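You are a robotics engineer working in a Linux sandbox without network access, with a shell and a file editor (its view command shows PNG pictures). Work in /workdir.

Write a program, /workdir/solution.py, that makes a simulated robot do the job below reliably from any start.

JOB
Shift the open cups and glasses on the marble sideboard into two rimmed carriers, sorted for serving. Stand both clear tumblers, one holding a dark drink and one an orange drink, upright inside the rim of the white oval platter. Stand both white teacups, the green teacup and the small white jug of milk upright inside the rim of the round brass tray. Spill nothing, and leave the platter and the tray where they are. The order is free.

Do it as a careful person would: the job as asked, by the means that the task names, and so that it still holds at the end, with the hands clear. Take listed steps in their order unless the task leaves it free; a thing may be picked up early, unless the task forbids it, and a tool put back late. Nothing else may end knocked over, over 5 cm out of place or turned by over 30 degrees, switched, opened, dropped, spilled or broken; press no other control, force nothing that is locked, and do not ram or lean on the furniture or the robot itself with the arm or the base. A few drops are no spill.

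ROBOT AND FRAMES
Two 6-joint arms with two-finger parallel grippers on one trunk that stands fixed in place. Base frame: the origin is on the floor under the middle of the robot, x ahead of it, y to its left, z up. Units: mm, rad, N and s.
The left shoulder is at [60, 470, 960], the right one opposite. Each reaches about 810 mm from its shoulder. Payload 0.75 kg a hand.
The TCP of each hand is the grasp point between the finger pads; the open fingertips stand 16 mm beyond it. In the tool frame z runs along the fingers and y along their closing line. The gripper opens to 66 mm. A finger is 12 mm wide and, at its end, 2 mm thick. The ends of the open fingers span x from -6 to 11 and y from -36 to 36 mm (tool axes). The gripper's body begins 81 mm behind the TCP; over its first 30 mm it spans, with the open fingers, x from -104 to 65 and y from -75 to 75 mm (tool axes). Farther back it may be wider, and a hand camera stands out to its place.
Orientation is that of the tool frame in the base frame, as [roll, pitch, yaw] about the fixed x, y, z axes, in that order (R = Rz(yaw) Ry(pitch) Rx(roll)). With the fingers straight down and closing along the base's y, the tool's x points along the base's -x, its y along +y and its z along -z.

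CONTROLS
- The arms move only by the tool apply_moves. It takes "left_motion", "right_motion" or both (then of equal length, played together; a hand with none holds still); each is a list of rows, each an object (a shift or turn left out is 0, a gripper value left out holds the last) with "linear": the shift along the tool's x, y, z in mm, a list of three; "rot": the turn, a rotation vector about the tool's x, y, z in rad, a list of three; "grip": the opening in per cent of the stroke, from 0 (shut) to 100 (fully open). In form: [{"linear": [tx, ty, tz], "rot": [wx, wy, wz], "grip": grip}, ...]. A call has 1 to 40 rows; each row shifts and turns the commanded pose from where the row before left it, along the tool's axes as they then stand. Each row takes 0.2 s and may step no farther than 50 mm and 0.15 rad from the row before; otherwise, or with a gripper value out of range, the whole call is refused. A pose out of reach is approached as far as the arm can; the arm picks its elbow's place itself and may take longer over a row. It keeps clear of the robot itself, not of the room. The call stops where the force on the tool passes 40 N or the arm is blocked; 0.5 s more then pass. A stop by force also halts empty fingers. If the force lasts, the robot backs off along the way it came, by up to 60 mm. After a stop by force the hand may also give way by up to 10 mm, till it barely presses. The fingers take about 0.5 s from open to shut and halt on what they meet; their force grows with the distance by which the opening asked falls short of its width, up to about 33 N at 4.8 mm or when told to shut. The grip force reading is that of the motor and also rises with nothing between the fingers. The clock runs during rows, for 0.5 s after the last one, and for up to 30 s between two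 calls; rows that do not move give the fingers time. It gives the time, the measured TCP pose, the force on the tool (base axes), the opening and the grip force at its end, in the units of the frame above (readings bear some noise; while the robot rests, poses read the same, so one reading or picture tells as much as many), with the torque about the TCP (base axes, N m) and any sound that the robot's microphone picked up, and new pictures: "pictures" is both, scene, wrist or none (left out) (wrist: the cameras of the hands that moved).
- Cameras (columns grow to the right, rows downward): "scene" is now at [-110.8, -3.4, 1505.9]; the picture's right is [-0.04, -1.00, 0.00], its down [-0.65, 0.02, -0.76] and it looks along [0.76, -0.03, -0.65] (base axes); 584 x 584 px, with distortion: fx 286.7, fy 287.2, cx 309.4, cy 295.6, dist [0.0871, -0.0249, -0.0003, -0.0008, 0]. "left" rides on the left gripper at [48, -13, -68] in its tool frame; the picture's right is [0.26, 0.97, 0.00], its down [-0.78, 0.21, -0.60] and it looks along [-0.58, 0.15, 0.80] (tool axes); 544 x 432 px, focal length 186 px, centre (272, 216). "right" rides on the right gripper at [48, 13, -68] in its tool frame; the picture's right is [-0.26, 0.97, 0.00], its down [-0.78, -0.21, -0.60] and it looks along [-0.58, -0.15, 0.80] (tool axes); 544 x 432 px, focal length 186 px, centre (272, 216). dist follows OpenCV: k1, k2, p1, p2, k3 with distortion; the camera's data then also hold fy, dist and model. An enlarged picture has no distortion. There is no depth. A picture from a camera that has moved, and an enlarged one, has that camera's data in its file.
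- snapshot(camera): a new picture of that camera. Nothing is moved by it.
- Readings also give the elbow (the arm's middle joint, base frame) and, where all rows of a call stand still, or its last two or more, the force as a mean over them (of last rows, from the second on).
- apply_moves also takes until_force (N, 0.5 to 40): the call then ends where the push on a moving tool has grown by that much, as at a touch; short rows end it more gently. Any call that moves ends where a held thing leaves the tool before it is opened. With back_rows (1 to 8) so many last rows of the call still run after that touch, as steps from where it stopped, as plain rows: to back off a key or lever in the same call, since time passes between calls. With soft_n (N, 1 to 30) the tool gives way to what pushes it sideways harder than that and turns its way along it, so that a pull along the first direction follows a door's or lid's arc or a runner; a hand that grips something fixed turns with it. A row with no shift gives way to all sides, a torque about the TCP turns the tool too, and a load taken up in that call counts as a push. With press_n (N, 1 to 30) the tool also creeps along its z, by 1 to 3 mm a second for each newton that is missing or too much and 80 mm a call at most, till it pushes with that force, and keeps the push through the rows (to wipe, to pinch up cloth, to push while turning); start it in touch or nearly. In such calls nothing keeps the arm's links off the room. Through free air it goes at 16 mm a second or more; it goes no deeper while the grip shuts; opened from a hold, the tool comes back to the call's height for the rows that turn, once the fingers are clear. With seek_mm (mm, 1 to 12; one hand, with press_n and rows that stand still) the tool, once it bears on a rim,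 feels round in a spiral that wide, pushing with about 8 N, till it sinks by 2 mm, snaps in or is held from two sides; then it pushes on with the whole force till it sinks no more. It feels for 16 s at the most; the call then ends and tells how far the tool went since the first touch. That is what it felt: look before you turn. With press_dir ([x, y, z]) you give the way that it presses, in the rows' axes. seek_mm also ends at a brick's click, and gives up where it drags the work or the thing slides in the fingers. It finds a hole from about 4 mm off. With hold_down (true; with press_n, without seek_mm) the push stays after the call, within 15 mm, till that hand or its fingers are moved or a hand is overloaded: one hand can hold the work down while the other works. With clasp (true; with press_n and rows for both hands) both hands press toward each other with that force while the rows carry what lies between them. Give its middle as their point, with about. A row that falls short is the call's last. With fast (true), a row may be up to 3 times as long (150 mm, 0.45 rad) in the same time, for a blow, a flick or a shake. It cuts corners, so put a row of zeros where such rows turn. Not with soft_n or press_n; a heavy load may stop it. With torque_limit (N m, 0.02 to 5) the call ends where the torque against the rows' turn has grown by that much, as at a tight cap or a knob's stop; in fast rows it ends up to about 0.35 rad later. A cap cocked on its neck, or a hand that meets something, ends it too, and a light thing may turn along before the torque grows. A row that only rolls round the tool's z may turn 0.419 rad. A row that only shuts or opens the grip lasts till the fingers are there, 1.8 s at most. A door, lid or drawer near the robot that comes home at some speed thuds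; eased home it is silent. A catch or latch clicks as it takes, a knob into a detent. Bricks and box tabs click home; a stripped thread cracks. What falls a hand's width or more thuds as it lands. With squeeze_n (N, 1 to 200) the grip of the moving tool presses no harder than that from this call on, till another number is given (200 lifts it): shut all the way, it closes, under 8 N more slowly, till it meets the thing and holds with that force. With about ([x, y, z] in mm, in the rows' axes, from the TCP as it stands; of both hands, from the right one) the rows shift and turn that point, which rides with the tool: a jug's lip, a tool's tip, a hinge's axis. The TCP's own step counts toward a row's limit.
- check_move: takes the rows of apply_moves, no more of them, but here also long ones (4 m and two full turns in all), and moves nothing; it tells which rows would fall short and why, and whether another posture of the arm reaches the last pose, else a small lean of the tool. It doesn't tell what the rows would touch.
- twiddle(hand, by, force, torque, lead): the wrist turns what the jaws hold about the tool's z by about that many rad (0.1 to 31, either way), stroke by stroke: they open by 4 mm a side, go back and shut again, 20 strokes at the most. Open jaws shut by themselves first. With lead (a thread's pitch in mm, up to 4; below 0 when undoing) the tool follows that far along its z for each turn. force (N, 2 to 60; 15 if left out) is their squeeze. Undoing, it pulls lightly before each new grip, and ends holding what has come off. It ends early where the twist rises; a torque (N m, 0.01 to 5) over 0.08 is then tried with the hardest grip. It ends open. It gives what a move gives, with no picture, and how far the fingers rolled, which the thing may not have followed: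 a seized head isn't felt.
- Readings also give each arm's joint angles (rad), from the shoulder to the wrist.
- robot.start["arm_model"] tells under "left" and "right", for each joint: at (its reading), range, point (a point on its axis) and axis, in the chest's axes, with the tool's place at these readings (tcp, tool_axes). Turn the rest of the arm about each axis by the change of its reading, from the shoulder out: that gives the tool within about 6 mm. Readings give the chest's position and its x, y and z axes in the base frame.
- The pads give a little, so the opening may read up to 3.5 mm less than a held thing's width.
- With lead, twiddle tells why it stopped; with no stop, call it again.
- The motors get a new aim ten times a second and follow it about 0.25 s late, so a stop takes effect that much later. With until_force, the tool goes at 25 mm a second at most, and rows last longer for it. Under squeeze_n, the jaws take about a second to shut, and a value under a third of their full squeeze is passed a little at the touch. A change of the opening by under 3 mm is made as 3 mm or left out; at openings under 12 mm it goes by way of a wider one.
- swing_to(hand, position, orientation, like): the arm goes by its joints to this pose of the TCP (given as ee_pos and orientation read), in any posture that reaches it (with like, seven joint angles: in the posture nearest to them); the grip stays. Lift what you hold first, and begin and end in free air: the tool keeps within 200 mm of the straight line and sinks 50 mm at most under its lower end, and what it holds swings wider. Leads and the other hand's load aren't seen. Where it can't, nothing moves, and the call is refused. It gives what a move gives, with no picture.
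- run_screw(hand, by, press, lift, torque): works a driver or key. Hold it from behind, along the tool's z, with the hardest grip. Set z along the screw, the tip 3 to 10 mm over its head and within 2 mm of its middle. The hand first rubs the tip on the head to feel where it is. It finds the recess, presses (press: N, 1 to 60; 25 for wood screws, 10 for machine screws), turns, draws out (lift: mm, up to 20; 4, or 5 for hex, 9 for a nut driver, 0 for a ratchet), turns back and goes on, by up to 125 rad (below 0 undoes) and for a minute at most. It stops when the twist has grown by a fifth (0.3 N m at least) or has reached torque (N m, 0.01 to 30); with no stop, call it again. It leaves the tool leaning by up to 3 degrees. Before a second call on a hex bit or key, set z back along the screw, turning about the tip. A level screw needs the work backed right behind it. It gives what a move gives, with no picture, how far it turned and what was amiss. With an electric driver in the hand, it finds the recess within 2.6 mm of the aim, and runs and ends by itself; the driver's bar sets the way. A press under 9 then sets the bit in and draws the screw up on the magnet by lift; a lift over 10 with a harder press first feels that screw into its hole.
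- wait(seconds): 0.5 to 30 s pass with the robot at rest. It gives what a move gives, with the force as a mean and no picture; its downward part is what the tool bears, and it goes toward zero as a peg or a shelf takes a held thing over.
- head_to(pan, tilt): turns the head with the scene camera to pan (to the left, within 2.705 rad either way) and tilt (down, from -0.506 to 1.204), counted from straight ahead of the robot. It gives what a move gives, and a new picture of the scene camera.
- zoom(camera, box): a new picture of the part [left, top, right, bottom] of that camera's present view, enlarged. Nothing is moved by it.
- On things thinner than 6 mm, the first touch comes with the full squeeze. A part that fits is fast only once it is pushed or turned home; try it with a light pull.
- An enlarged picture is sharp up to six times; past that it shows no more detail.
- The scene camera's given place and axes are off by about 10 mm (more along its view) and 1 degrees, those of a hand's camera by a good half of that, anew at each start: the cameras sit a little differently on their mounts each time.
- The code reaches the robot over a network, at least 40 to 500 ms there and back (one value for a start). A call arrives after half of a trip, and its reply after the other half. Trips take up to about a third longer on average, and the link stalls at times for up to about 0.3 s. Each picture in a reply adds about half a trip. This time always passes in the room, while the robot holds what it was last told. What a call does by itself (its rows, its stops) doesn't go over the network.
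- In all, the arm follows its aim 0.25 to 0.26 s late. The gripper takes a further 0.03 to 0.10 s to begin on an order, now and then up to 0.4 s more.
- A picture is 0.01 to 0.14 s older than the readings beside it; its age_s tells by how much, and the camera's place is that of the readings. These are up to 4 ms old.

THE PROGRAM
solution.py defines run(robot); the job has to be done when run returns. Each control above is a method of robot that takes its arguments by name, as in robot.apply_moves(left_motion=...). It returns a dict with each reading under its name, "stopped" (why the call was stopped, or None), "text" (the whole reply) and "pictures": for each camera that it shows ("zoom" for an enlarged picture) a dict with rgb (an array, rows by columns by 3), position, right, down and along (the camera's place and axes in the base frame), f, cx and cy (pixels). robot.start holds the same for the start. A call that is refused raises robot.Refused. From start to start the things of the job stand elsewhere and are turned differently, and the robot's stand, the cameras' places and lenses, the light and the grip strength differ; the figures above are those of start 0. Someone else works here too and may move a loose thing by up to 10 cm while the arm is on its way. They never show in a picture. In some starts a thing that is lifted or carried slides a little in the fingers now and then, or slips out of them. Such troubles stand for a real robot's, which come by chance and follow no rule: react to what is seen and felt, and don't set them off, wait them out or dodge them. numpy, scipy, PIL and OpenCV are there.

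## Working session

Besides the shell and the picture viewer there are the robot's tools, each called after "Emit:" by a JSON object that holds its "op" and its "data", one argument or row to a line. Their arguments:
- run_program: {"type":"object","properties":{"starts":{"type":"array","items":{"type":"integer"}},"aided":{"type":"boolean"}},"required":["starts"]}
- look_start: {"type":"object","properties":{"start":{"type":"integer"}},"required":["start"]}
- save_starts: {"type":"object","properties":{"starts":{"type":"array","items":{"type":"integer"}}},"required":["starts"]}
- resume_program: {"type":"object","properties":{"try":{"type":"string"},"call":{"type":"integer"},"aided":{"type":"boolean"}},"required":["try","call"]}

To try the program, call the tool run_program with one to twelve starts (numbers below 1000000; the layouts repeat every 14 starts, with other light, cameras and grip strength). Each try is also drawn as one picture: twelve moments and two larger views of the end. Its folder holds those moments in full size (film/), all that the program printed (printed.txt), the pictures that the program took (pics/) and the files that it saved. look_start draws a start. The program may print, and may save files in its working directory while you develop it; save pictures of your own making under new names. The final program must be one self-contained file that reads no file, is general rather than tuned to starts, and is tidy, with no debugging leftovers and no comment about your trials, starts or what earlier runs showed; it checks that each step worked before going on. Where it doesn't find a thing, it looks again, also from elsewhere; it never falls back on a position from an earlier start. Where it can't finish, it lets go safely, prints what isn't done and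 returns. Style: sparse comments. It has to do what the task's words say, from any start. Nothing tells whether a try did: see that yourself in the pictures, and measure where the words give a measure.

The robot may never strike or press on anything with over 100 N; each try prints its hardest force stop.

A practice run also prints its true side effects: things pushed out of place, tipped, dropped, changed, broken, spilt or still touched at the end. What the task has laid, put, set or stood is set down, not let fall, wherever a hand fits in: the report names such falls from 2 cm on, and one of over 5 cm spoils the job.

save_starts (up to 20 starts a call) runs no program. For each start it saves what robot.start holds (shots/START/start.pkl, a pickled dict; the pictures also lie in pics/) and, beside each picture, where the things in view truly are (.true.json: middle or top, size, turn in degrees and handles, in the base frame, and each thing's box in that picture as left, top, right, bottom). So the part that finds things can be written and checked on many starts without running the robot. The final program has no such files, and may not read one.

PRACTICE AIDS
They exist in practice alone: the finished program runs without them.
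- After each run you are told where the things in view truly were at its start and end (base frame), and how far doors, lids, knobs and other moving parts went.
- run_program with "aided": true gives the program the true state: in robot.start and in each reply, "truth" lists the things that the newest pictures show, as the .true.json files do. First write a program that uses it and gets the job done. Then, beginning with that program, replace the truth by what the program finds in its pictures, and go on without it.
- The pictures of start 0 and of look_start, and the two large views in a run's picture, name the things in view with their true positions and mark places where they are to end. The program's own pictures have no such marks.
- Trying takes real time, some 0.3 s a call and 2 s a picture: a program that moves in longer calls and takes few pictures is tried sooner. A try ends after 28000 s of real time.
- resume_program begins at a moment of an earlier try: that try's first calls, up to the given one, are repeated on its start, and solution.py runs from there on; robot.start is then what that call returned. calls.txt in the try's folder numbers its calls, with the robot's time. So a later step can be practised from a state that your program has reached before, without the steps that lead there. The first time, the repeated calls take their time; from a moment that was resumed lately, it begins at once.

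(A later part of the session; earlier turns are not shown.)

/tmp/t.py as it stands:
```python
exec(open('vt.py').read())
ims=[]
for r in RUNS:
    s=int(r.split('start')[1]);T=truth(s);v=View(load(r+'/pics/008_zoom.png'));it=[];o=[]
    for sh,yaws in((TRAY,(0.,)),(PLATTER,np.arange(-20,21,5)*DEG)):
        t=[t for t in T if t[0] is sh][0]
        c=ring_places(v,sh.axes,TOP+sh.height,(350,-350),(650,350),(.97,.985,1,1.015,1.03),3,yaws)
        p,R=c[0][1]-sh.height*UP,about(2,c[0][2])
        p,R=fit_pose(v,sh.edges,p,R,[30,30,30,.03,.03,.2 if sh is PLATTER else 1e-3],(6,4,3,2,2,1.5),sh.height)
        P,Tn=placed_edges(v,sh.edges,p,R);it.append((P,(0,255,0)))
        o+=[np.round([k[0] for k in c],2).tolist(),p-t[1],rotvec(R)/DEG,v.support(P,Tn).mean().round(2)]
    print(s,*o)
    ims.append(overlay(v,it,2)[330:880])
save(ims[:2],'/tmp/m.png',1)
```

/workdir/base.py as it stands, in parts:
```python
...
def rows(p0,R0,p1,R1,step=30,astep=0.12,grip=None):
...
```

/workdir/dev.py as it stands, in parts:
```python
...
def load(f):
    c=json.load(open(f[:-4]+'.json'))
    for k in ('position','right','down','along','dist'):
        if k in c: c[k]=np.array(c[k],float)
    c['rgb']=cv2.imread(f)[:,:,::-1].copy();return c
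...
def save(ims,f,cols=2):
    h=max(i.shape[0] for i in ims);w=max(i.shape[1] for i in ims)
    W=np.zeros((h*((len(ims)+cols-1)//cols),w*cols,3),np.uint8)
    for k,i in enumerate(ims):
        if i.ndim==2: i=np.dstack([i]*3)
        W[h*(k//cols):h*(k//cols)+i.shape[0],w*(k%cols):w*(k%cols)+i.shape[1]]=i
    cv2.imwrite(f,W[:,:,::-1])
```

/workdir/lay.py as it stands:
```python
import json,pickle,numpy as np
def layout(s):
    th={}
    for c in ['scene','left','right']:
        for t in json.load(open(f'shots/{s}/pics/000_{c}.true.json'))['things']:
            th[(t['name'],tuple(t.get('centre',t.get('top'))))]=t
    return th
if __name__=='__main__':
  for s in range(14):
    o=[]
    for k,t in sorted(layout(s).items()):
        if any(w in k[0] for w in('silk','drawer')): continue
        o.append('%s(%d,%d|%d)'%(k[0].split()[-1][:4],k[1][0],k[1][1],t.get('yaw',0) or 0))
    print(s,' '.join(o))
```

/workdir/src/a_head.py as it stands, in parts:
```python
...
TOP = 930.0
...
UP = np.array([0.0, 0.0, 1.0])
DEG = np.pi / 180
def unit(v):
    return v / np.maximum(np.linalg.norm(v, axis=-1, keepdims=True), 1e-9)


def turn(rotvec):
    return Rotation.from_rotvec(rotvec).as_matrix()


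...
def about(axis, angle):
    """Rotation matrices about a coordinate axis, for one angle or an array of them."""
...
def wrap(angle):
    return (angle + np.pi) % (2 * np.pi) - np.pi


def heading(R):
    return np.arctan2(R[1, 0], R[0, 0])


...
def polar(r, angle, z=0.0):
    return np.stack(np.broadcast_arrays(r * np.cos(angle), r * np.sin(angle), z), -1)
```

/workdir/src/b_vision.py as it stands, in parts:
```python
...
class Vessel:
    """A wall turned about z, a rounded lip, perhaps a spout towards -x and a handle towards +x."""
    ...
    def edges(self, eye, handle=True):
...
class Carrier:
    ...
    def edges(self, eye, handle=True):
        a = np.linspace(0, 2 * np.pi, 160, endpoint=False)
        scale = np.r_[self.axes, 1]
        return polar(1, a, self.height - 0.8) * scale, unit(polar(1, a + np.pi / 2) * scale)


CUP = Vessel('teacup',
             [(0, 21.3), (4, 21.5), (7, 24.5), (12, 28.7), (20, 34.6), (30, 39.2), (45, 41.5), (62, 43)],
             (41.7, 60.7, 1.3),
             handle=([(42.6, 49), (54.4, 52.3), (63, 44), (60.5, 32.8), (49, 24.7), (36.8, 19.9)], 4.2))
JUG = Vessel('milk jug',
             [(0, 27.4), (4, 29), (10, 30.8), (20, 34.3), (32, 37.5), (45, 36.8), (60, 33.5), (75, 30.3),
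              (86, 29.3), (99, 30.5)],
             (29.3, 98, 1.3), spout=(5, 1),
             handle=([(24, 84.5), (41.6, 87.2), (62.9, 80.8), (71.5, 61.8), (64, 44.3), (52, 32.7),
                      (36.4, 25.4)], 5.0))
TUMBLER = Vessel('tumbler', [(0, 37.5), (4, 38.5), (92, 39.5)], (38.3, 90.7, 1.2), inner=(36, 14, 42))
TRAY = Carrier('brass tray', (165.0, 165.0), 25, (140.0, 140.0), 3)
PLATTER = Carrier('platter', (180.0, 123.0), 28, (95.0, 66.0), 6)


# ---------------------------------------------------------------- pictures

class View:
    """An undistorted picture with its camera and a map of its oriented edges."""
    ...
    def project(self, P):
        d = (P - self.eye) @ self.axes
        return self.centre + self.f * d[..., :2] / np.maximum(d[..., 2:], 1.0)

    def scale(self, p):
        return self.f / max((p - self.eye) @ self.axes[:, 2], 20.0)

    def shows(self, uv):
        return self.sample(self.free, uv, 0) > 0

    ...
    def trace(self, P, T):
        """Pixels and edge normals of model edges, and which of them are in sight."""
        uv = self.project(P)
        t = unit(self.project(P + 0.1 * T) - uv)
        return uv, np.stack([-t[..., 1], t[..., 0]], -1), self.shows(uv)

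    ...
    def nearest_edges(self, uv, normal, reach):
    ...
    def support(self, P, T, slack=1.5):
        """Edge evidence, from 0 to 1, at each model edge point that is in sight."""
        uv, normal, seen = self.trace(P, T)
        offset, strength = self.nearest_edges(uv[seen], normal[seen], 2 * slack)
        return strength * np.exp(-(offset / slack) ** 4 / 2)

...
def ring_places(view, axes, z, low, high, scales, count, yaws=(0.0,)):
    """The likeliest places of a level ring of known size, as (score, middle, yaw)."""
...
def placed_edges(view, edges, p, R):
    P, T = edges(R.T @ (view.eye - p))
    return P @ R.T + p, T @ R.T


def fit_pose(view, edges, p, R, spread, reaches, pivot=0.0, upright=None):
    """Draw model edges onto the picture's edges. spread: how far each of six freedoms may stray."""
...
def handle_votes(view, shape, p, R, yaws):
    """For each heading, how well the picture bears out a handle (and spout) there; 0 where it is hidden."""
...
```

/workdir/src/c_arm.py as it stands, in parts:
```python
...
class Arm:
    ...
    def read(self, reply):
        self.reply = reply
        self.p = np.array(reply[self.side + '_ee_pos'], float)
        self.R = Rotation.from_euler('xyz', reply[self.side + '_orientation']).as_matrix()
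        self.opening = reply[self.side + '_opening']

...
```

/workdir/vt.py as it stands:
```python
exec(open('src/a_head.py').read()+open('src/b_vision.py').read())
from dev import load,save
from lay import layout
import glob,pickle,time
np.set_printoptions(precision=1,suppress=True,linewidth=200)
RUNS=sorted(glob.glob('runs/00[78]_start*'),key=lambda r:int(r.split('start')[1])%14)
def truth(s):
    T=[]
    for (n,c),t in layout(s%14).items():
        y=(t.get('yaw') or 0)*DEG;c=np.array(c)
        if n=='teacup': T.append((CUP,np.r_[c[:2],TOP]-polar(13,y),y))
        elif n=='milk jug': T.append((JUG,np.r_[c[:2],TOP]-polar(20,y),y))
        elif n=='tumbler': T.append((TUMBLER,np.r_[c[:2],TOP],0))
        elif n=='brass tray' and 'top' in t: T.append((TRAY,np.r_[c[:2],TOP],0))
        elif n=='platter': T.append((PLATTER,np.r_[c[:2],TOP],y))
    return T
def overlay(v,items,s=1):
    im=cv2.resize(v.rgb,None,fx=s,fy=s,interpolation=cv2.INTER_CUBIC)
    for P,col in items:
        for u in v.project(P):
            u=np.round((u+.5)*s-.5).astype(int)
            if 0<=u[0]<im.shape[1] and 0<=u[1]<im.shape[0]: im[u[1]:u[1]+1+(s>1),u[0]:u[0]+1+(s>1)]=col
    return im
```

View /tmp/m.png

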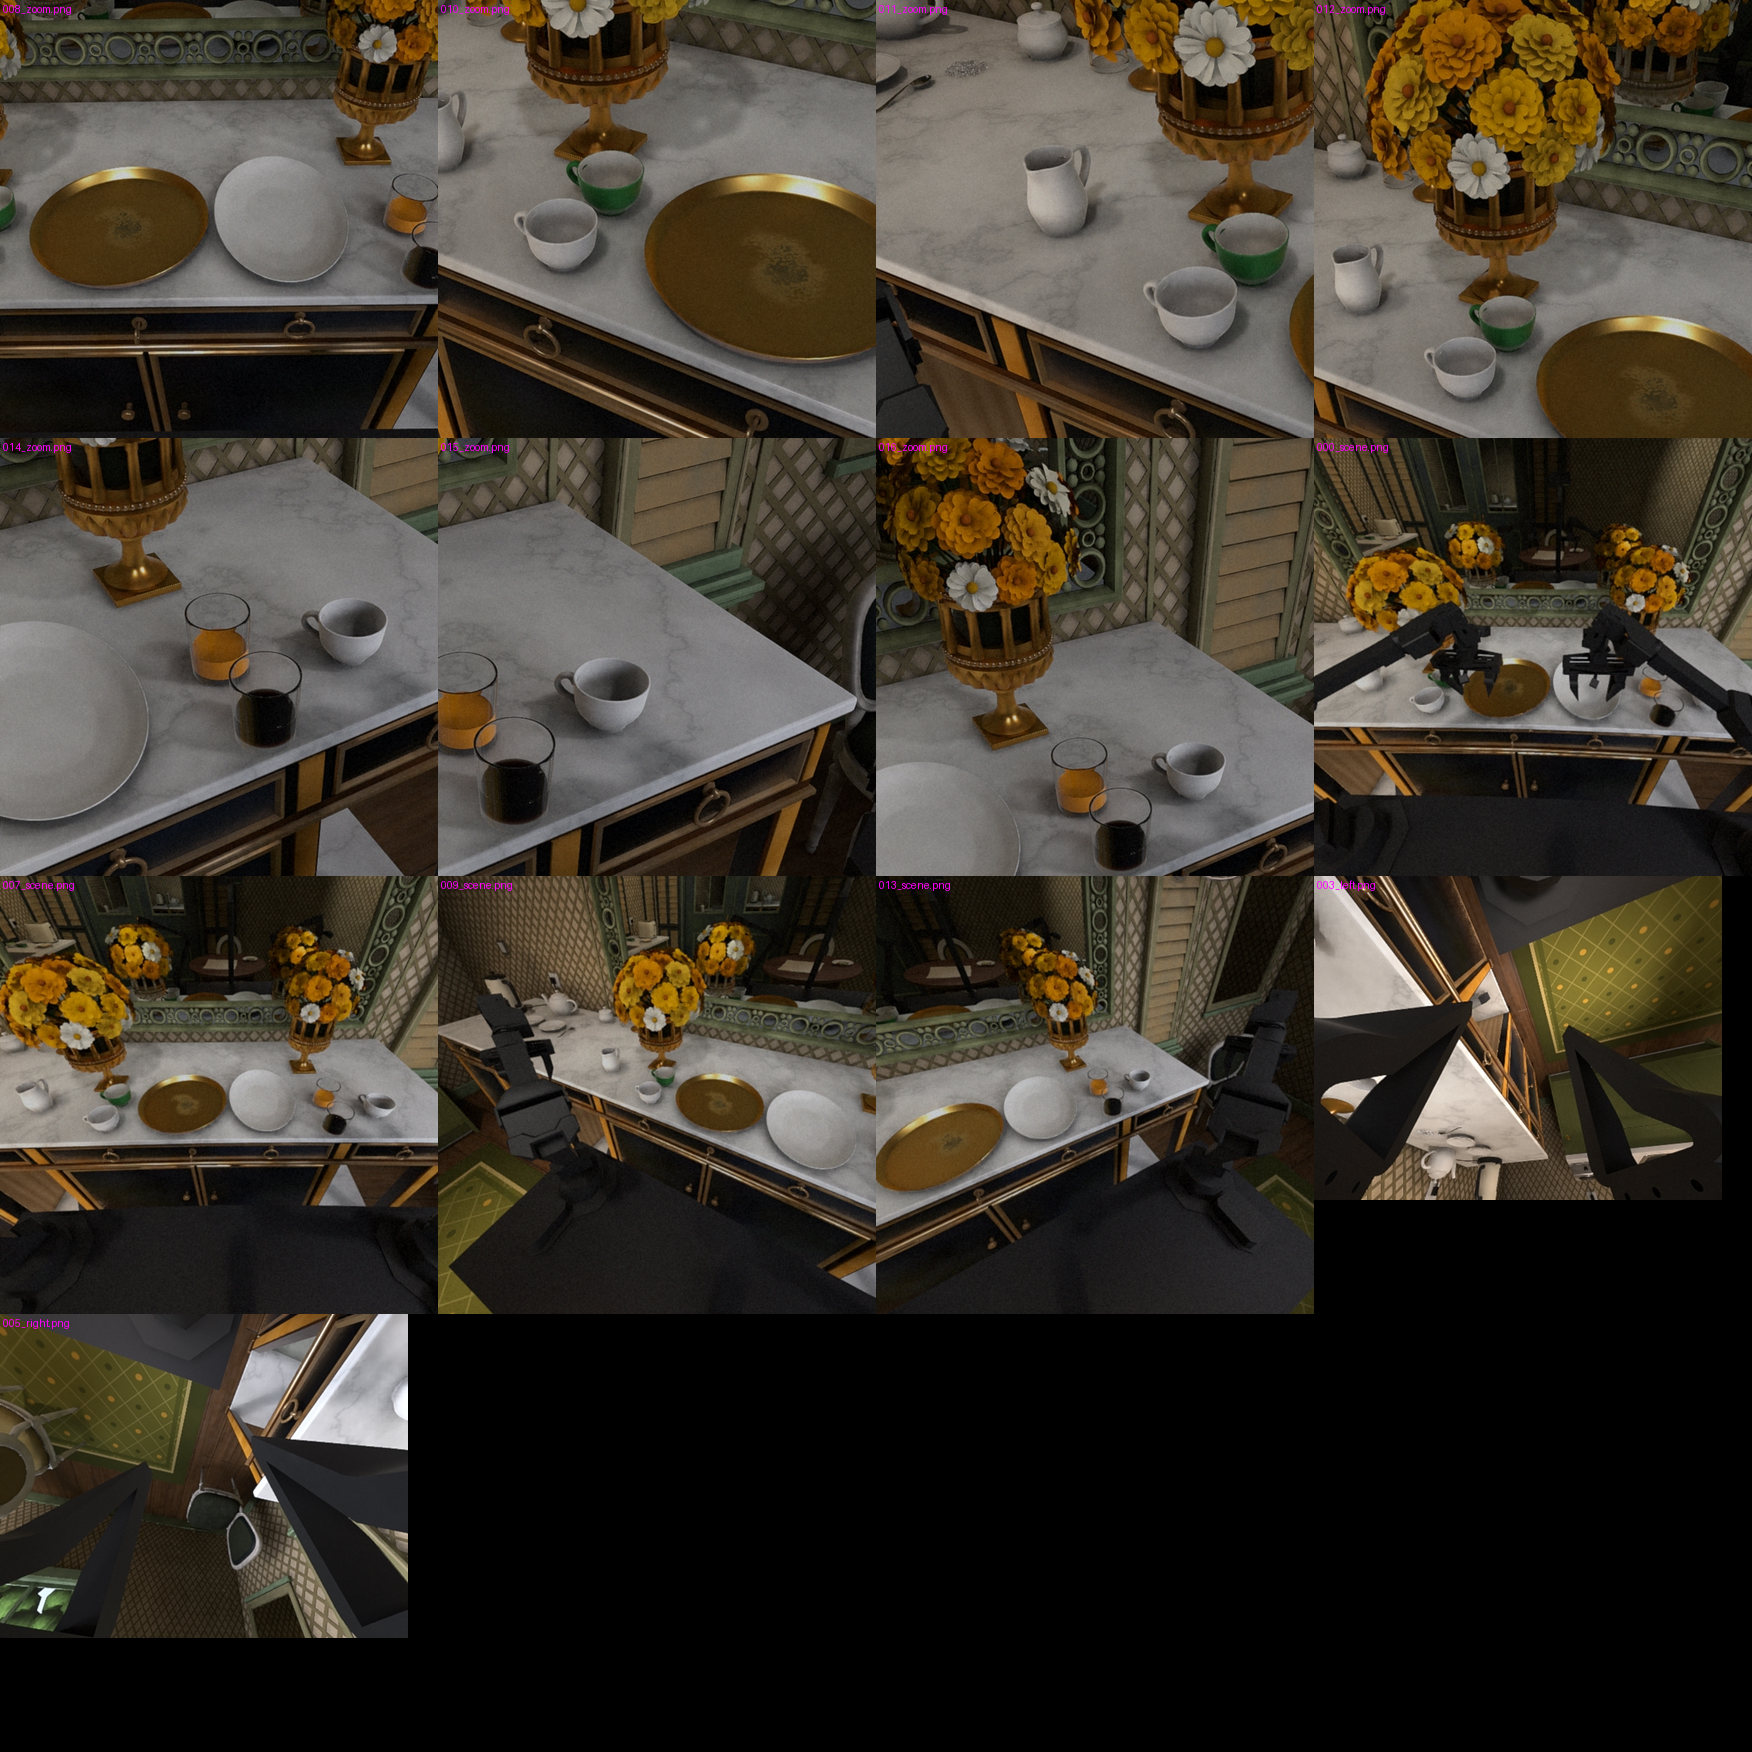

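```bash
cd /workdir && rm -f /tmp/m.png; for r in runs/00[78]_start*; do echo $r $(ls $r/pics | grep -c zoom.png); done | tr '\n' ' '; echo "def zooms(r): return [load(f) for f in sorted(glob.glob(r+'/pics/*_zoom.png'))]" >> vt.py; sed -i "s#load(r+'/pics/008_zoom.png')#zooms(r)[0]#" /tmp/t.py; time python3 - < /tmp/t.py
```

```text
runs/007_start12 7 runs/007_start7 7 runs/008_start14 7 runs/008_start15 7 runs/008_start16 7 runs/008_start17 7 runs/008_start18 7 runs/008_start19 7 runs/008_start20 7 runs/008_start22 7 runs/008_start23 7 runs/008_start24 7 runs/008_start25 7 runs/008_start27 7 14 [0.94, 0.6, 0.36] [ -2.7  -0.9 -10.1] [ 0.6  0.2 -0. ] 0.99 [0.75, 0.59, 0.55] [-8.3 -0.7 -6.9] [-0.5  0.7  0.8] 0.89
15 [0.89, 0.54, 0.46] [ -5.   -8.1 -25.7] [ 0.5 -0.3 -0. ] 0.79 [0.74, 0.58, 0.52] [-12.9  -1.  -12. ] [-0.2  0.9 -2.4] 0.71
16 [0.91, 0.54, 0.47] [-16.  -19.3 -21. ] [ 0.8 -0.4 -0. ] 0.81 [0.72, 0.54, 0.53] [-29.1 -13.3 -11.4] [-0.1  0.7 -2.8] 0.71
17 [0.94, 0.56, 0.44] [ -5.4  -9.2 -18.2] [-0.5  0.2  0. ] 0.98 [0.72, 0.56, 0.5] [-20.2  -8.   -2.1] [-0.5  1.2 -1. ] 0.84
18 [0.92, 0.63, 0.4] [ -7.5  11.1 -10.9] [ 1.1  1.  -0. ] 0.98 [0.76, 0.51, 0.5] [-18.6  10.4  -7.8] [-0.3  1.5  0.7] 0.9
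19 [0.92, 0.67, 0.33] [ 4.1 -6.   0.7] [ 0.1 -0.6 -0. ] 0.99 [0.75, 0.54, 0.52] [-9.9 -4.6  9. ] [-0.1  0.1 -1.4] 0.88
20 [0.94, 0.65, 0.55] [ 3.7  1.3 -0.4] [ 0.   0.2 -0. ] 0.97 [0.76, 0.53, 0.51] [-4.1  2.4  7.9] [-0.4  0.6  0.2] 0.87
7 [0.95, 0.66, 0.37] [-8.3 -6.3  0.9] [0.4 0.6 0. ] 0.98 [0.78, 0.53, 0.52] [-18.8  -6.6   8.5] [-0.4  1.5 -0.2] 0.91
22 [0.93, 0.56, 0.55] [ -3.9  -3.8 -11.4] [-0.6  0.3 -0. ] 0.97 [0.73, 0.5, 0.5] [-17.5  -3.6   5.4] [-0.3  1.1 -0.7] 0.84
23 [0.94, 0.61, 0.35] [-3.9 14.3 -8. ] [-0.5 -0.2  0. ] 0.98 [0.8, 0.58, 0.52] [-5.  15.8  6.1] [-0.3  0.8  0.8] 0.93
24 [0.91, 0.68, 0.39] [19.7 17.4 -3.3] [ 0.5 -0.6 -0. ] 0.96 [0.75, 0.54, 0.52] [12.3 18.   4. ] [-0.  -0.1  0.5] 0.87
25 [0.94, 0.64, 0.56] [ 8.4  3.6 -6.9] [ 0.1 -0.  -0. ] 0.98 [0.75, 0.55, 0.51] [-4.2  4.3  4.4] [-0.3  0.8 -0.6] 0.86
12 [0.93, 0.74, 0.36] [15.2  7.6  4.9] [ 0.2 -1.1  0. ] 0.96 [0.7, 0.57, 0.55] [ 1.5  9.3 16.4] [-0.  -0.1 -1.3] 0.83
27 [0.93, 0.59, 0.57] [ 22.3 -15.2 -13.9] [-1.2  0.   0. ] 0.96 [0.7, 0.6, 0.53] [  6.3 -13.5   5.2] [-0.5  0.9 -2. ] 0.85
real	0m40.236s
user	0m31.633s
sys	0m1.127s
```

```bash
cd /workdir && cat > /tmp/t.py <<'E'
exec(open('vt.py').read())
def find(v,sh,low,high,count=4):
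    out=[]
    for sc,c,_ in ring_places(v,(sh.lip_r,sh.lip_r),TOP+sh.lip_z,low,high,(.96,1,1.04),count):
        p=v.eye+(c-v.eye)*(TOP+sh.lip_z-v.eye[2])/(c[2]-v.eye[2])-sh.lip_z*UP;R=np.eye(3)
        body=lambda eye:sh.edges(eye,False)
        p,R=fit_pose(v,body,p,R,[20,20,15,.015,.015,1e-3],(4,3,2,1.5),sh.lip_z)
        if sh.handle is not None:
            yaws=np.arange(0,360,10)*DEG;vo=handle_votes(v,sh,p,R,yaws)
            R=R@about(2,yaws[vo.argmax()]-heading(R))
            p,R=fit_pose(v,sh.edges,p,R,[20,20,15,.015,.015,.1],(3,2,1.5),sh.lip_z)
        lip=v.support(*placed_edges(v,sh.lip_edges,p,R));wall=v.support(*placed_edges(v,sh.wall_edges,p,R))
        out.append((sc,p,R,lip.mean() if len(lip) else 0,wall.mean() if len(wall) else 0,v.shows(v.project(placed_edges(v,sh.edges,p,R)[0])).mean()))
    return out
res=[]
for r in RUNS:
    s=int(r.split('start')[1]);T=truth(s);Z=zooms(r)
    for k,y in((1,330),(2,620),(4,-330),(5,-600)):
        v=View(Z[k])
        for sh in(CUP,JUG,TUMBLER):
            for sc,p,R,lip,wall,seen in find(v,sh,(270,y-200),(680,y+200),3):
                t=min(T[:],key=lambda t:np.linalg.norm(t[1]-p))
                res.append((s,k,sh.name,t[0].name if np.linalg.norm((t[1]-p)[:2])<45 else None,sc,lip,wall,seen,p,R,p-t[1],wrap(heading(R)-t[2])/DEG))
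pickle.dump(res,open('/tmp/res.pkl','wb'))
for n in('teacup','milk jug','tumbler'):
    good=np.array([x[4:8]+(x[11],) for x in res if x[2]==n==x[3] and x[7]>.95]);bad=np.array([x[4:8] for x in res if x[2]==n!=x[3] and x[7]>.8])
    np.set_printoptions(precision=2)
    print(n,len(good),'good worst',good[np.argsort(good[:,1]+good[:,2])[:6],:3].tolist().__repr__()[:0],good[np.argsort(good[:,1]+good[:,2])[:6],:3].ravel(),'\n bad best',bad[np.argsort(-bad[:,1]-bad[:,2])[:6],:3].ravel(),'\n yaw',np.sort(np.abs(good[:,4])).round()[-15:])
E
time python3 - < /tmp/t.py
```

```text
teacup 67 good worst  [0.41 0.23 0.13 0.57 0.27 0.13 0.57 0.29 0.12 0.52 0.25 0.16 0.67 0.3  0.14 0.52 0.32 0.15] 
 bad best [0.91 0.99 0.3  0.89 0.99 0.3  0.88 0.99 0.26 0.88 0.99 0.25 0.87 0.99 0.25 0.86 0.96 0.26] 
 yaw [ 21.  28.  29.  42.  50.  54.  54.  89.  90.  91.  94. 143. 174. 174. 175.]
milk jug 14 good worst  [0.62 0.49 0.77 0.8  0.6  0.69 0.73 0.66 0.63 0.77 0.68 0.68 0.63 0.61 0.76 0.76 0.73 0.71] 
 bad best [0.77 0.6  0.31 0.64 0.36 0.52 0.5  0.4  0.45 0.61 0.63 0.22 0.74 0.66 0.16 0.6  0.61 0.22] 
 yaw [  0.   1.   1.   1.   1.   1.   1.   2.   3.   4.   5.   5.   6. 113.]
tumbler 42 good worst  [0.35 0.4  0.31 0.87 0.67 0.26 0.74 0.81 0.24 0.74 0.81 0.26 0.82 0.89 0.22 0.9  0.7  0.42] 
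 bad best [0.83 0.6  0.36 0.85 0.57 0.36 0.72 0.7  0.19 0.84 0.6  0.28 0.75 0.72 0.15 0.79 0.59 0.25] 
 yaw [0. 0. 0. 0. 0. 0. 0. 0. 0. 0. 0. 0. 0. 0. 0.]
real	2m20.611s
user	1m59.163s
sys	0m1.982s
```

```bash
cd /workdir && cat > /tmp/t.py <<'E'
exec(open('vt.py').read())
res=pickle.load(open('/tmp/res.pkl','rb'))
np.set_printoptions(precision=2)
ims=[];rows={}
for r in RUNS:
    s=int(r.split('start')[1]);T=truth(s);Z=None
    for sh,p,y in T:
        if sh in(TRAY,PLATTER): continue
        c=[x for x in res if x[0]==s and x[2]==sh.name and np.linalg.norm((x[8]-p)[:2])<50 and x[7]>.95]
        if not c: print('missing',s,sh.name,p);continue
        x=max(c,key=lambda x:x[5]+x[6]);rows.setdefault(sh.name,[]).append((s,x[1],x[4],x[5],x[6],x[11],*x[10]))
        if (sh is TUMBLER and s in(14,22)) or (sh is not TUMBLER and abs(x[11])>15):
            v=View(zooms(r)[x[1]]);im=overlay(v,[(placed_edges(v,sh.edges,x[8],x[9])[0],(0,255,0))],2)
            u=(2*v.project(x[8]+45*UP)).astype(int).clip(170,998);ims.append(im[u[1]-170:u[1]+170,u[0]-170:u[0]+170]);print(s,sh.name,x[11])
for n,R in rows.items():
    R=np.array(R);print(n,'min',R[:,2:5].min(0),'mean',R[:,2:].mean(0))
save(ims,'/tmp/m.png',4)
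E
time python3 - < /tmp/t.py
```

```text
14 tumbler -0.002259676020842865
14 tumbler 0.002204756419857077
15 teacup -93.93108142909261
15 teacup 143.01373746466305
15 milk jug -112.79377171757137
16 teacup 174.01962735765147
16 milk jug 65.80812736509355
18 teacup 54.06926816326383
19 teacup 20.679390429730866
22 tumbler 0.0009377592119034749
22 tumbler -0.0003499491990455295
23 teacup -175.01325192098972
tumbler min [0.74 0.67 0.26] mean [ 0.85  0.82  0.48  0.   -0.35 -1.56 -4.74]
teacup min [0.75 0.48 0.51] mean [ 0.82  0.81  0.72  3.25 -5.15 -2.07 -0.85]
milk jug min [0.62 0.36 0.52] mean [ 0.74  0.67  0.77 -4.09  1.1   0.98 -8.71]
real	0m9.307s
user	0m5.799s
sys	0m0.931s
```

View /tmp/m.png

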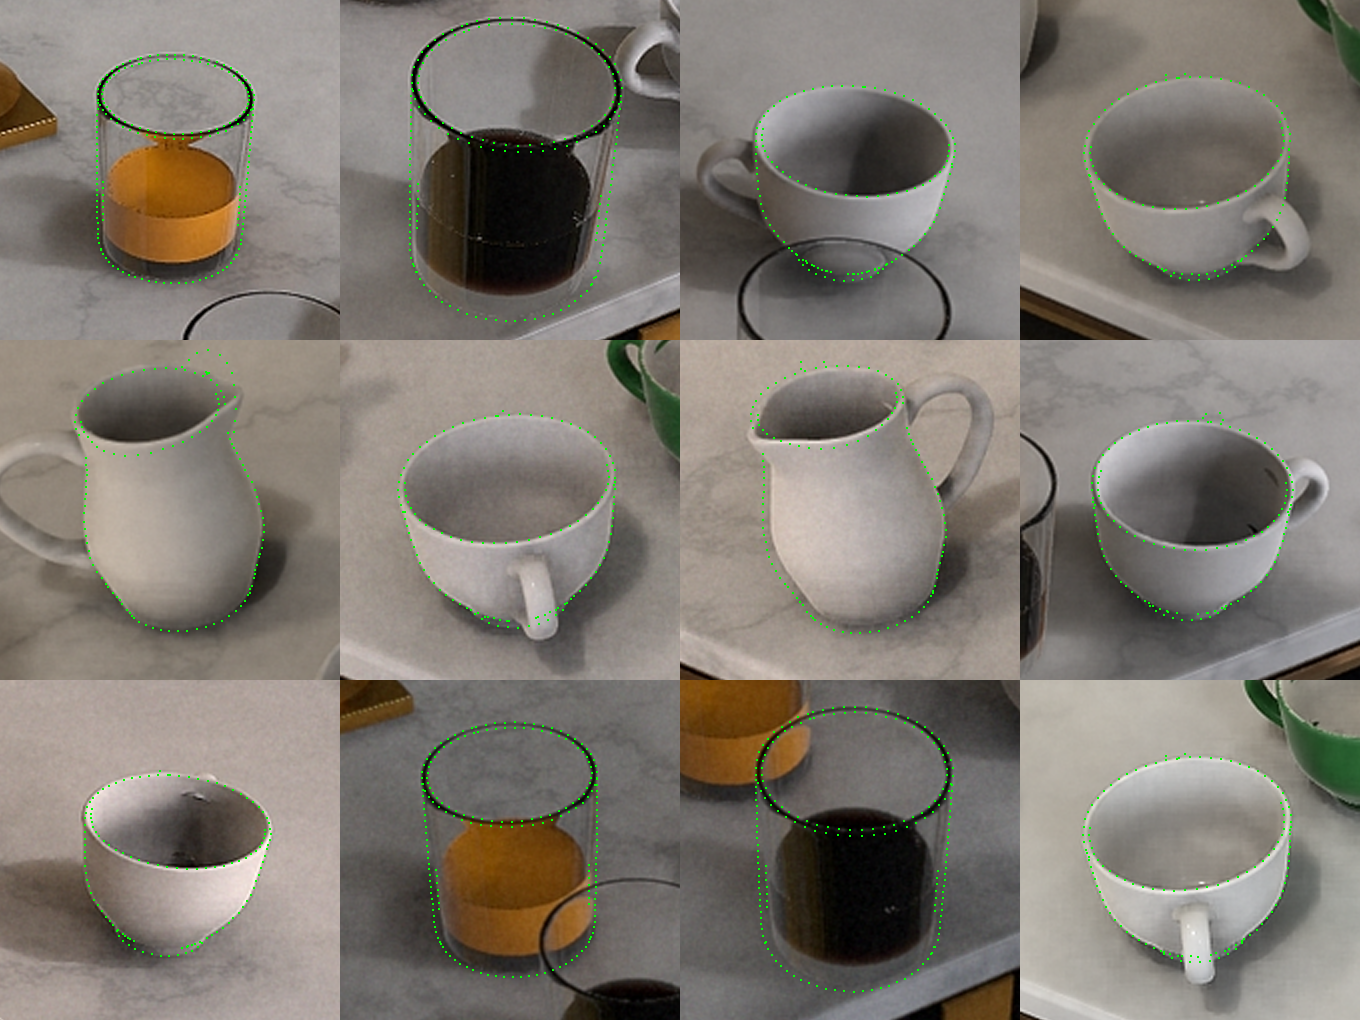

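```bash
cd /workdir && cat > bundle.py <<'E'
exec(open('vt.py').read())
from scipy.optimize import least_squares
from scipy.spatial import cKDTree
import copy
np.set_printoptions(precision=2)
def moved(v,d):
    w=copy.copy(v);w.eye=v.eye+v.axes@d[:3];w.axes=v.axes@turn(d[3:]);return w
def slim(v):
    v.field=tuple(f.astype(np.float32) for f in v.field);v.log=None;return v
res=pickle.load(open('/tmp/res.pkl','rb'))
S={}
for r in RUNS:
    s=int(r.split('start')[1]);T=truth(s);Z=zooms(r);V={k:slim(View(Z[k])) for k in(0,1,2,4,5)}
    obs=[]
    for sh,p,y in T:
        if sh in(TRAY,PLATTER): continue
        c=[x for x in res if x[0]==s and x[2]==sh.name and np.linalg.norm((x[8]-p)[:2])<50 and x[7]>.95]
        x=max(c,key=lambda x:x[5]+x[6]);obs.append((V[x[1]],p+sh.lip_z*UP,V[x[1]].project(x[8]+sh.lip_z*x[9][:,2])))
    d=least_squares(lambda d:np.r_[np.concatenate([moved(v,d).project(p)-u for v,p,u in obs]),d/[7,7,14,.012,.012,.012]],np.zeros(6)).x
    S[s]=[T,V,d]
def build(x):
    return {'teacup':Vessel('teacup',list(zip((0,4,7,12,20,30,45,62),x['cw'])),x['cl'],handle=(x['ch'][:-1].reshape(-1,2),x['ch'][-1])),
     'milk jug':Vessel('milk jug',list(zip((0,4,10,20,32,45,60,75,86,99),x['jw'])),x['jl'][:3],spout=x['jl'][3:],handle=(x['jh'][:-1].reshape(-1,2),x['jh'][-1])),
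     'tumbler':Vessel('tumbler',list(zip((0,4,92),x['tw'])),x['tl'],inner=(x['ti'][0],14,36)),
     'brass tray':Carrier('brass tray',(x['tr'][0],)*2,x['tr'][1],(1,1),3),'platter':Carrier('platter',x['pl'][:2],x['pl'][2],(1,1),3)}
X=dict(cw=[21.3,21.5,24.5,28.7,34.6,39.2,41.5,43],cl=[41.7,60.7,1.3],ch=[42.6,49,54.4,52.3,63,44,60.5,32.8,49,24.7,36.8,19.9,4.2],
 jw=[27.4,29,30.8,34.3,37.5,36.8,33.5,30.3,29.3,30.5],jl=[29.3,98,1.3,5,1],jh=[24,84.5,41.6,87.2,62.9,80.8,71.5,61.8,64,44.3,52,32.7,36.4,25.4,5],
 tw=[34,35.5,39.5],tl=[38.3,90.7,1.2],ti=[33.5],tr=[164,25],pl=[180,123,28])
X={k:np.array(v,float) for k,v in X.items()};X0=copy.deepcopy(X)
def sight(v,sh,p):
    return v.shows(v.project(p+np.array([[60,60,0],[-60,-60,100],[60,-60,100],[-60,60,0]])*([2,2,.2] if isinstance(sh,Carrier) else 1))).all()
for it,reach in enumerate((3,2.5,2,2)):
    M=build(X)
    for s,(T,V,d) in S.items():
        for rep in range(2):
            ob=[]
            for k,v in V.items():
                w=moved(v,d)
                for sh,p,y in T:
                    if not sight(w,sh,p) or (it==0 and isinstance(sh,Carrier)): continue
                    P,Tn=placed_edges(w,M[sh.name].edges,p,about(2,y));uv,n,seen=w.trace(P,Tn);o,st=w.nearest_edges(uv,n,reach)
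                    ob.append((v,P,uv+o[:,None]*n,n,st*seen))
            d=least_squares(lambda d:np.r_[np.concatenate([((moved(v,d).project(P)-u)*n).sum(1)*st for v,P,u,n,st in ob]),d/[7,7,14,.012,.012,.012]],d,loss='cauchy',f_scale=.7,x_scale=[1,1,1,.001,.001,.001]).x
        S[s][2]=d
    for name,part,keys in(('teacup','wall_edges','cw'),('teacup','lip_edges','cl'),('teacup','handle_edges','ch'),('milk jug','wall_edges','jw'),('milk jug','lip_edges','jl'),('milk jug','handle_edges','jh'),('tumbler','wall_edges','tw'),('tumbler','lip_edges','tl'),('tumbler','drink_edges','ti'),('brass tray','edges','tr'),('platter','edges','pl')):
        ob=[]
        for s,(T,V,d) in S.items():
            for sh,p,y in T:
                if sh.name!=name: continue
                ws=[w for w in(moved(v,d) for v in V.values()) if sight(w,sh,p)]
                if not ws: continue
                w=max(ws,key=lambda w:w.scale(p));P,Tn=placed_edges(w,getattr(M[name],part),p,about(2,y))
                if len(P)<3: continue
                uv,n,seen=w.trace(P,Tn);o,st=w.nearest_edges(uv,n,reach);ob.append((w,p,y,uv,n,o,st*seen))
        J=[]
        for j in range(len(X[keys])):
            Y=copy.deepcopy(X);Y[keys][j]+=.15;N=build(Y)[name];col=[]
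            for w,p,y,uv,n,o,st in ob:
                P,Tn=placed_edges(w,getattr(N,part),p,about(2,y));u2,n2,_=w.trace(P,Tn)
                i=np.arange(len(uv)) if len(u2)==len(uv) and np.abs(u2-uv).max()<1 else cKDTree(u2).query(uv)[1]
                col.append((((u2[i]-uv)*unit(n+n2[i]*np.sign((n*n2[i]).sum(1))[:,None])).sum(1)/.15).clip(-3,3))
            J.append(np.concatenate(col))
        J=np.array(J).T;o=np.concatenate([b[5] for b in ob]);st=np.concatenate([b[6] for b in ob]);dx=np.zeros(J.shape[1])
        for _ in range(5):
            w=st/(1+((o-J@dx)/1.)**2)**2/8
            dx=np.linalg.solve(J.T@(J*w[:,None])+np.eye(len(dx))/1.5**2,J.T@(w*o)+(X0[keys]-X[keys])/1.5**2)
        X[keys]=X[keys]+dx
        if it==3: print(keys,X[keys].round(1).tolist(),'rms',np.sqrt((st*(o-J@dx)**2).sum()/st.sum()).round(2))
D=np.array([v[2] for v in S.values()]);D[:,3:]/=DEG;print(D.mean(0),D.std(0))
pickle.dump((X,{s:v[2] for s,v in S.items()}),open('bundle.pkl','wb'))
M=build(X);ims=[]
for s in(15,16,23):
    T,V,d=S[s]
    for sh,p,y in T:
        if isinstance(sh,Carrier): continue
        w=max([w for w in(moved(v,d) for v in V.values()) if sight(w,sh,p)],key=lambda w:w.scale(p))
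        im=overlay(w,[(placed_edges(w,M[sh.name].edges,p,about(2,y))[0],(0,255,0))],2)
        u=(2*w.project(p+45*UP)).astype(int).clip(150,1018);ims.append(im[u[1]-150:u[1]+150,u[0]-150:u[0]+150])
save(ims,'/tmp/m.png',6)
E
time python3 bundle.py
```

```text
cw [22.0, 21.5, 24.3, 29.1, 34.7, 39.5, 41.7, 43.8] rms 0.99
cl [42.2, 62.0, 0.4] rms 1.01
ch [43.2, 48.5, 54.9, 53.1, 63.6, 44.0, 61.7, 32.2, 49.3, 23.8, 36.9, 19.4, 4.4] rms 1.03
jw [26.4, 29.0, 30.8, 34.0, 37.1, 36.3, 32.5, 30.1, 29.6, 30.5] rms 1.08
jl [28.3, 98.7, 0.3, 4.5, 0.7] rms 1.03
jh [24.0, 84.5, 41.6, 87.4, 63.0, 80.9, 72.2, 61.9, 63.8, 44.3, 52.0, 32.9, 36.3, 25.7, 5.6] rms 1.05
tw [34.9, 35.2, 39.6] rms 1.03
tl [38.8, 91.2, 1.2] rms 0.86
ti [33.3] rms 1.46
tr [164.0, 24.9] rms 0.64
pl [179.5, 123.9, 27.7] rms 0.7
[-0.38 -2.17 -2.35  0.16 -0.03  0.07] [5.78 5.07 8.64 0.62 0.69 0.69]
real	1m5.348s
user	1m1.122s
sys	0m3.748s
```

View /tmp/m.png

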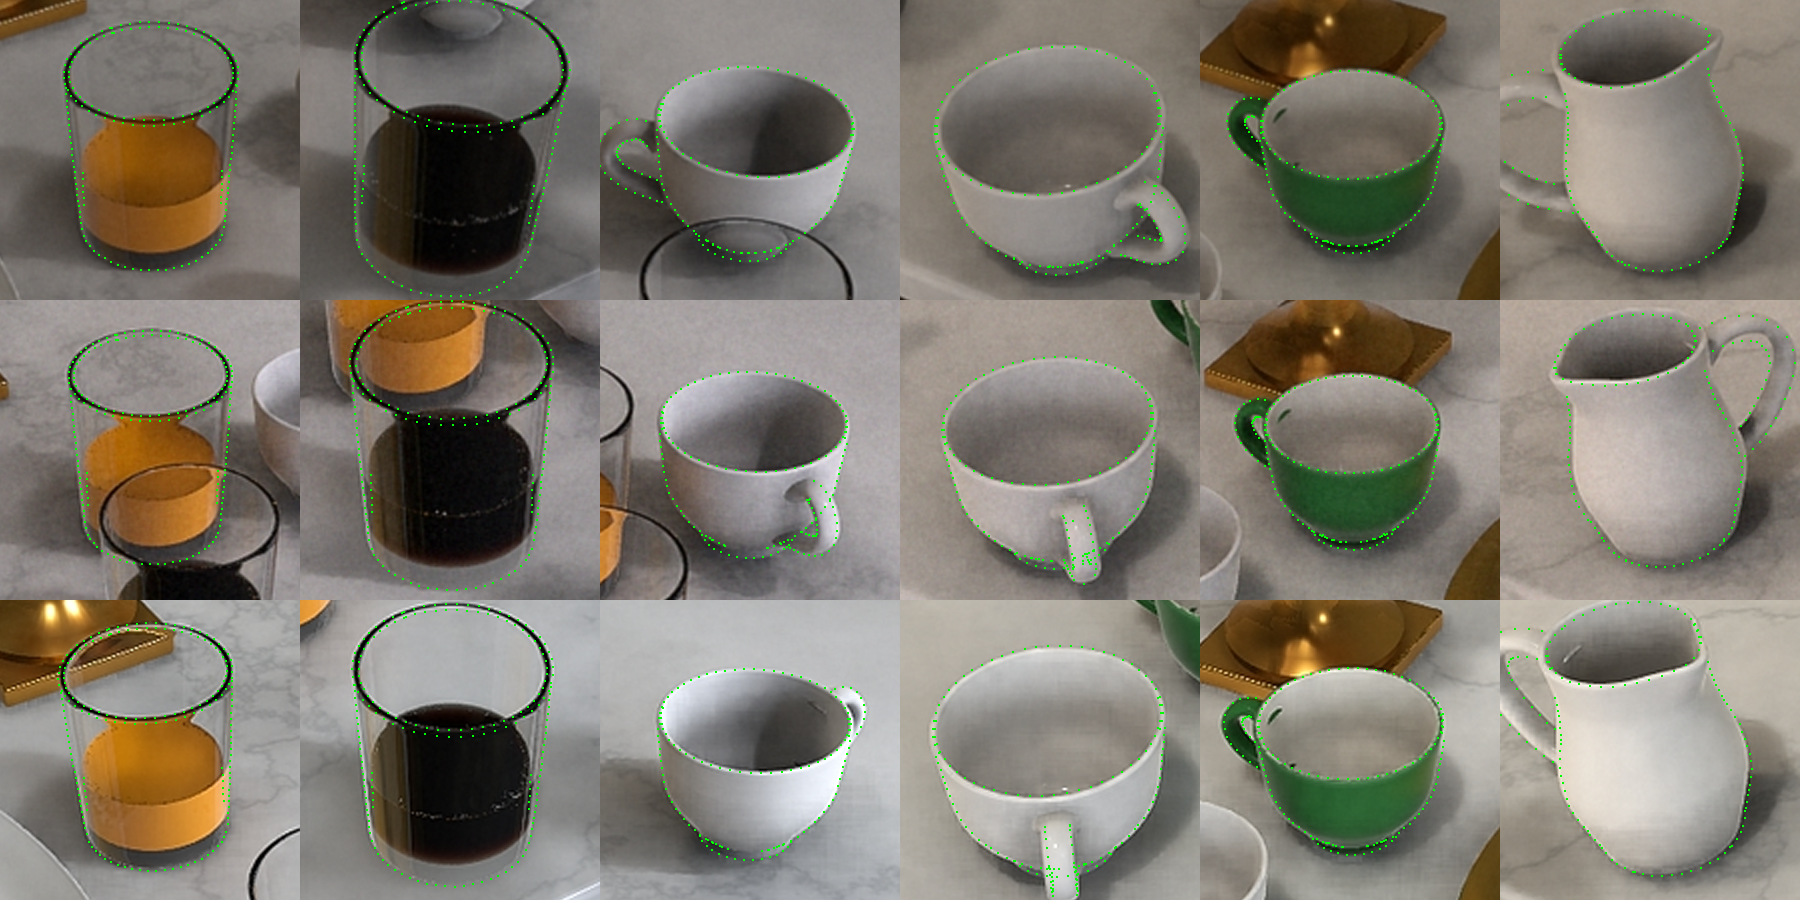

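```bash
cd /workdir && python3 - <<'E'
s=open('src/b_vision.py').read()
a=s.index("CUP = Vessel(");b=s.index("# ---------------------------------------------------------------- pictures")
s=s[:a]+'''CUP = Vessel('teacup',
             [(0, 21.7), (4, 21.5), (7, 24.4), (12, 29), (20, 34.7), (30, 39.4), (45, 41.6), (62, 43.3)],
             (41.9, 61, 1.1),
             handle=([(43, 48.5), (54.8, 52.9), (63.5, 44), (61.5, 32.3), (49.2, 24), (36.9, 19.5)], 4.4))
JUG = Vessel('milk jug',
             [(0, 26.8), (4, 29), (10, 30.8), (20, 34.1), (32, 37.2), (45, 36.5), (60, 32.9), (75, 30.1),
              (86, 29.4), (99, 30.4)],
             (28.9, 98.2, 1.1), spout=(5, 1),
             handle=([(24, 84.5), (41.6, 87.4), (63, 80.9), (72, 61.9), (63.9, 44.3), (52, 32.8),
                      (36.3, 25.6)], 5.4))
TUMBLER = Vessel('tumbler', [(0, 34.9), (4, 35.2), (92, 39.7)], (38.7, 91.1, 1.2), inner=(33.3, 14, 36))
TRAY = Carrier('brass tray', (164.0, 164.0), 25, (140.0, 140.0), 3)
PLATTER = Carrier('platter', (179.5, 123.8), 27.7, (95.0, 66.0), 6)


'''+s[b:]
open('src/b_vision.py','w').write(s)
E
cat >> vt.py <<'E'
import copy
def moved(v,d):
    w=copy.copy(v);w.eye=v.eye+v.axes@d[:3];w.axes=v.axes@turn(d[3:]);return w
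CAM=pickle.load(open('bundle.pkl','rb'))[1]
E
cat > /tmp/t.py <<'E'
exec(open('vt.py').read())
ims=[]
for r in('runs/008_start25',):
    s=int(r.split('start')[1]);Z=zooms(r);pl=[t for t in truth(s) if t[0] is PLATTER][0][1]-[15,-300,0]
    for k,c in((3,pl+[130,325,0]),(6,pl+[215,-515,0])):
        v=moved(View(Z[k]),CAM[s]);a=np.linspace(0,2*np.pi,300)
        it=[(c+np.outer(np.arange(0,450,2.),UP),(0,255,255))]
        sq=np.r_[[[x,y,0] for x in(-45,45) for y in np.arange(-45,46,2)],[[y,x,0] for x in(-45,45) for y in np.arange(-45,46,2)]]
        it.append((c+sq,(0,255,0)))
        for rr,z in(((88,125),(88,250),(165,300),(165,380)) if k==3 else((75,130),(75,260),(130,330),(130,400))):
            it.append((c+polar(rr,a,z),(0,255,0) if rr<100 else(255,0,255)))
        ims.append(overlay(v,it,1.5))
save(ims,'/tmp/m.png',2)
E
python3 - < /tmp/t.py; grep -ho '"name": "[a-z ]*urn[^}]*}' -r shots runs --include=*.json | sort | uniq | head -5; python3 - <<'E'
import sys;sys.path.insert(0,'/workdir')
import os;os.chdir('/workdir')
from lay import layout
import numpy as np
F=set()
for s in range(14):
    L=layout(s);pl=[np.array(k[1]) for k,t in L.items() if k[0]=='platter'][0]-[15,-300,0]
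    for k,t in L.items():
        if 'silk' in k[0] or 'urn' in k[0]: F.add((k[0],tuple((np.array(k[1])-[pl[0],pl[1],930]).astype(int).tolist()),tuple(t['size'])))
for f in sorted(F,key=lambda f:f[1][1]): print(f)
E
```

```text
('silk marigold', (89, 218, 275), (130.0, 72.0, 183.0))
('silk daisy', (124, 222, 253), (122.0, 59.0, 138.0))
('silk marigold', (68, 229, 251), (110.0, 79.0, 135.0))
('silk marigold', (50, 254, 282), (94.0, 113.0, 197.0))
('silk daisy', (27, 267, 251), (70.0, 124.0, 135.0))
('silk marigold', (26, 319, 251), (56.0, 124.0, 134.0))
```

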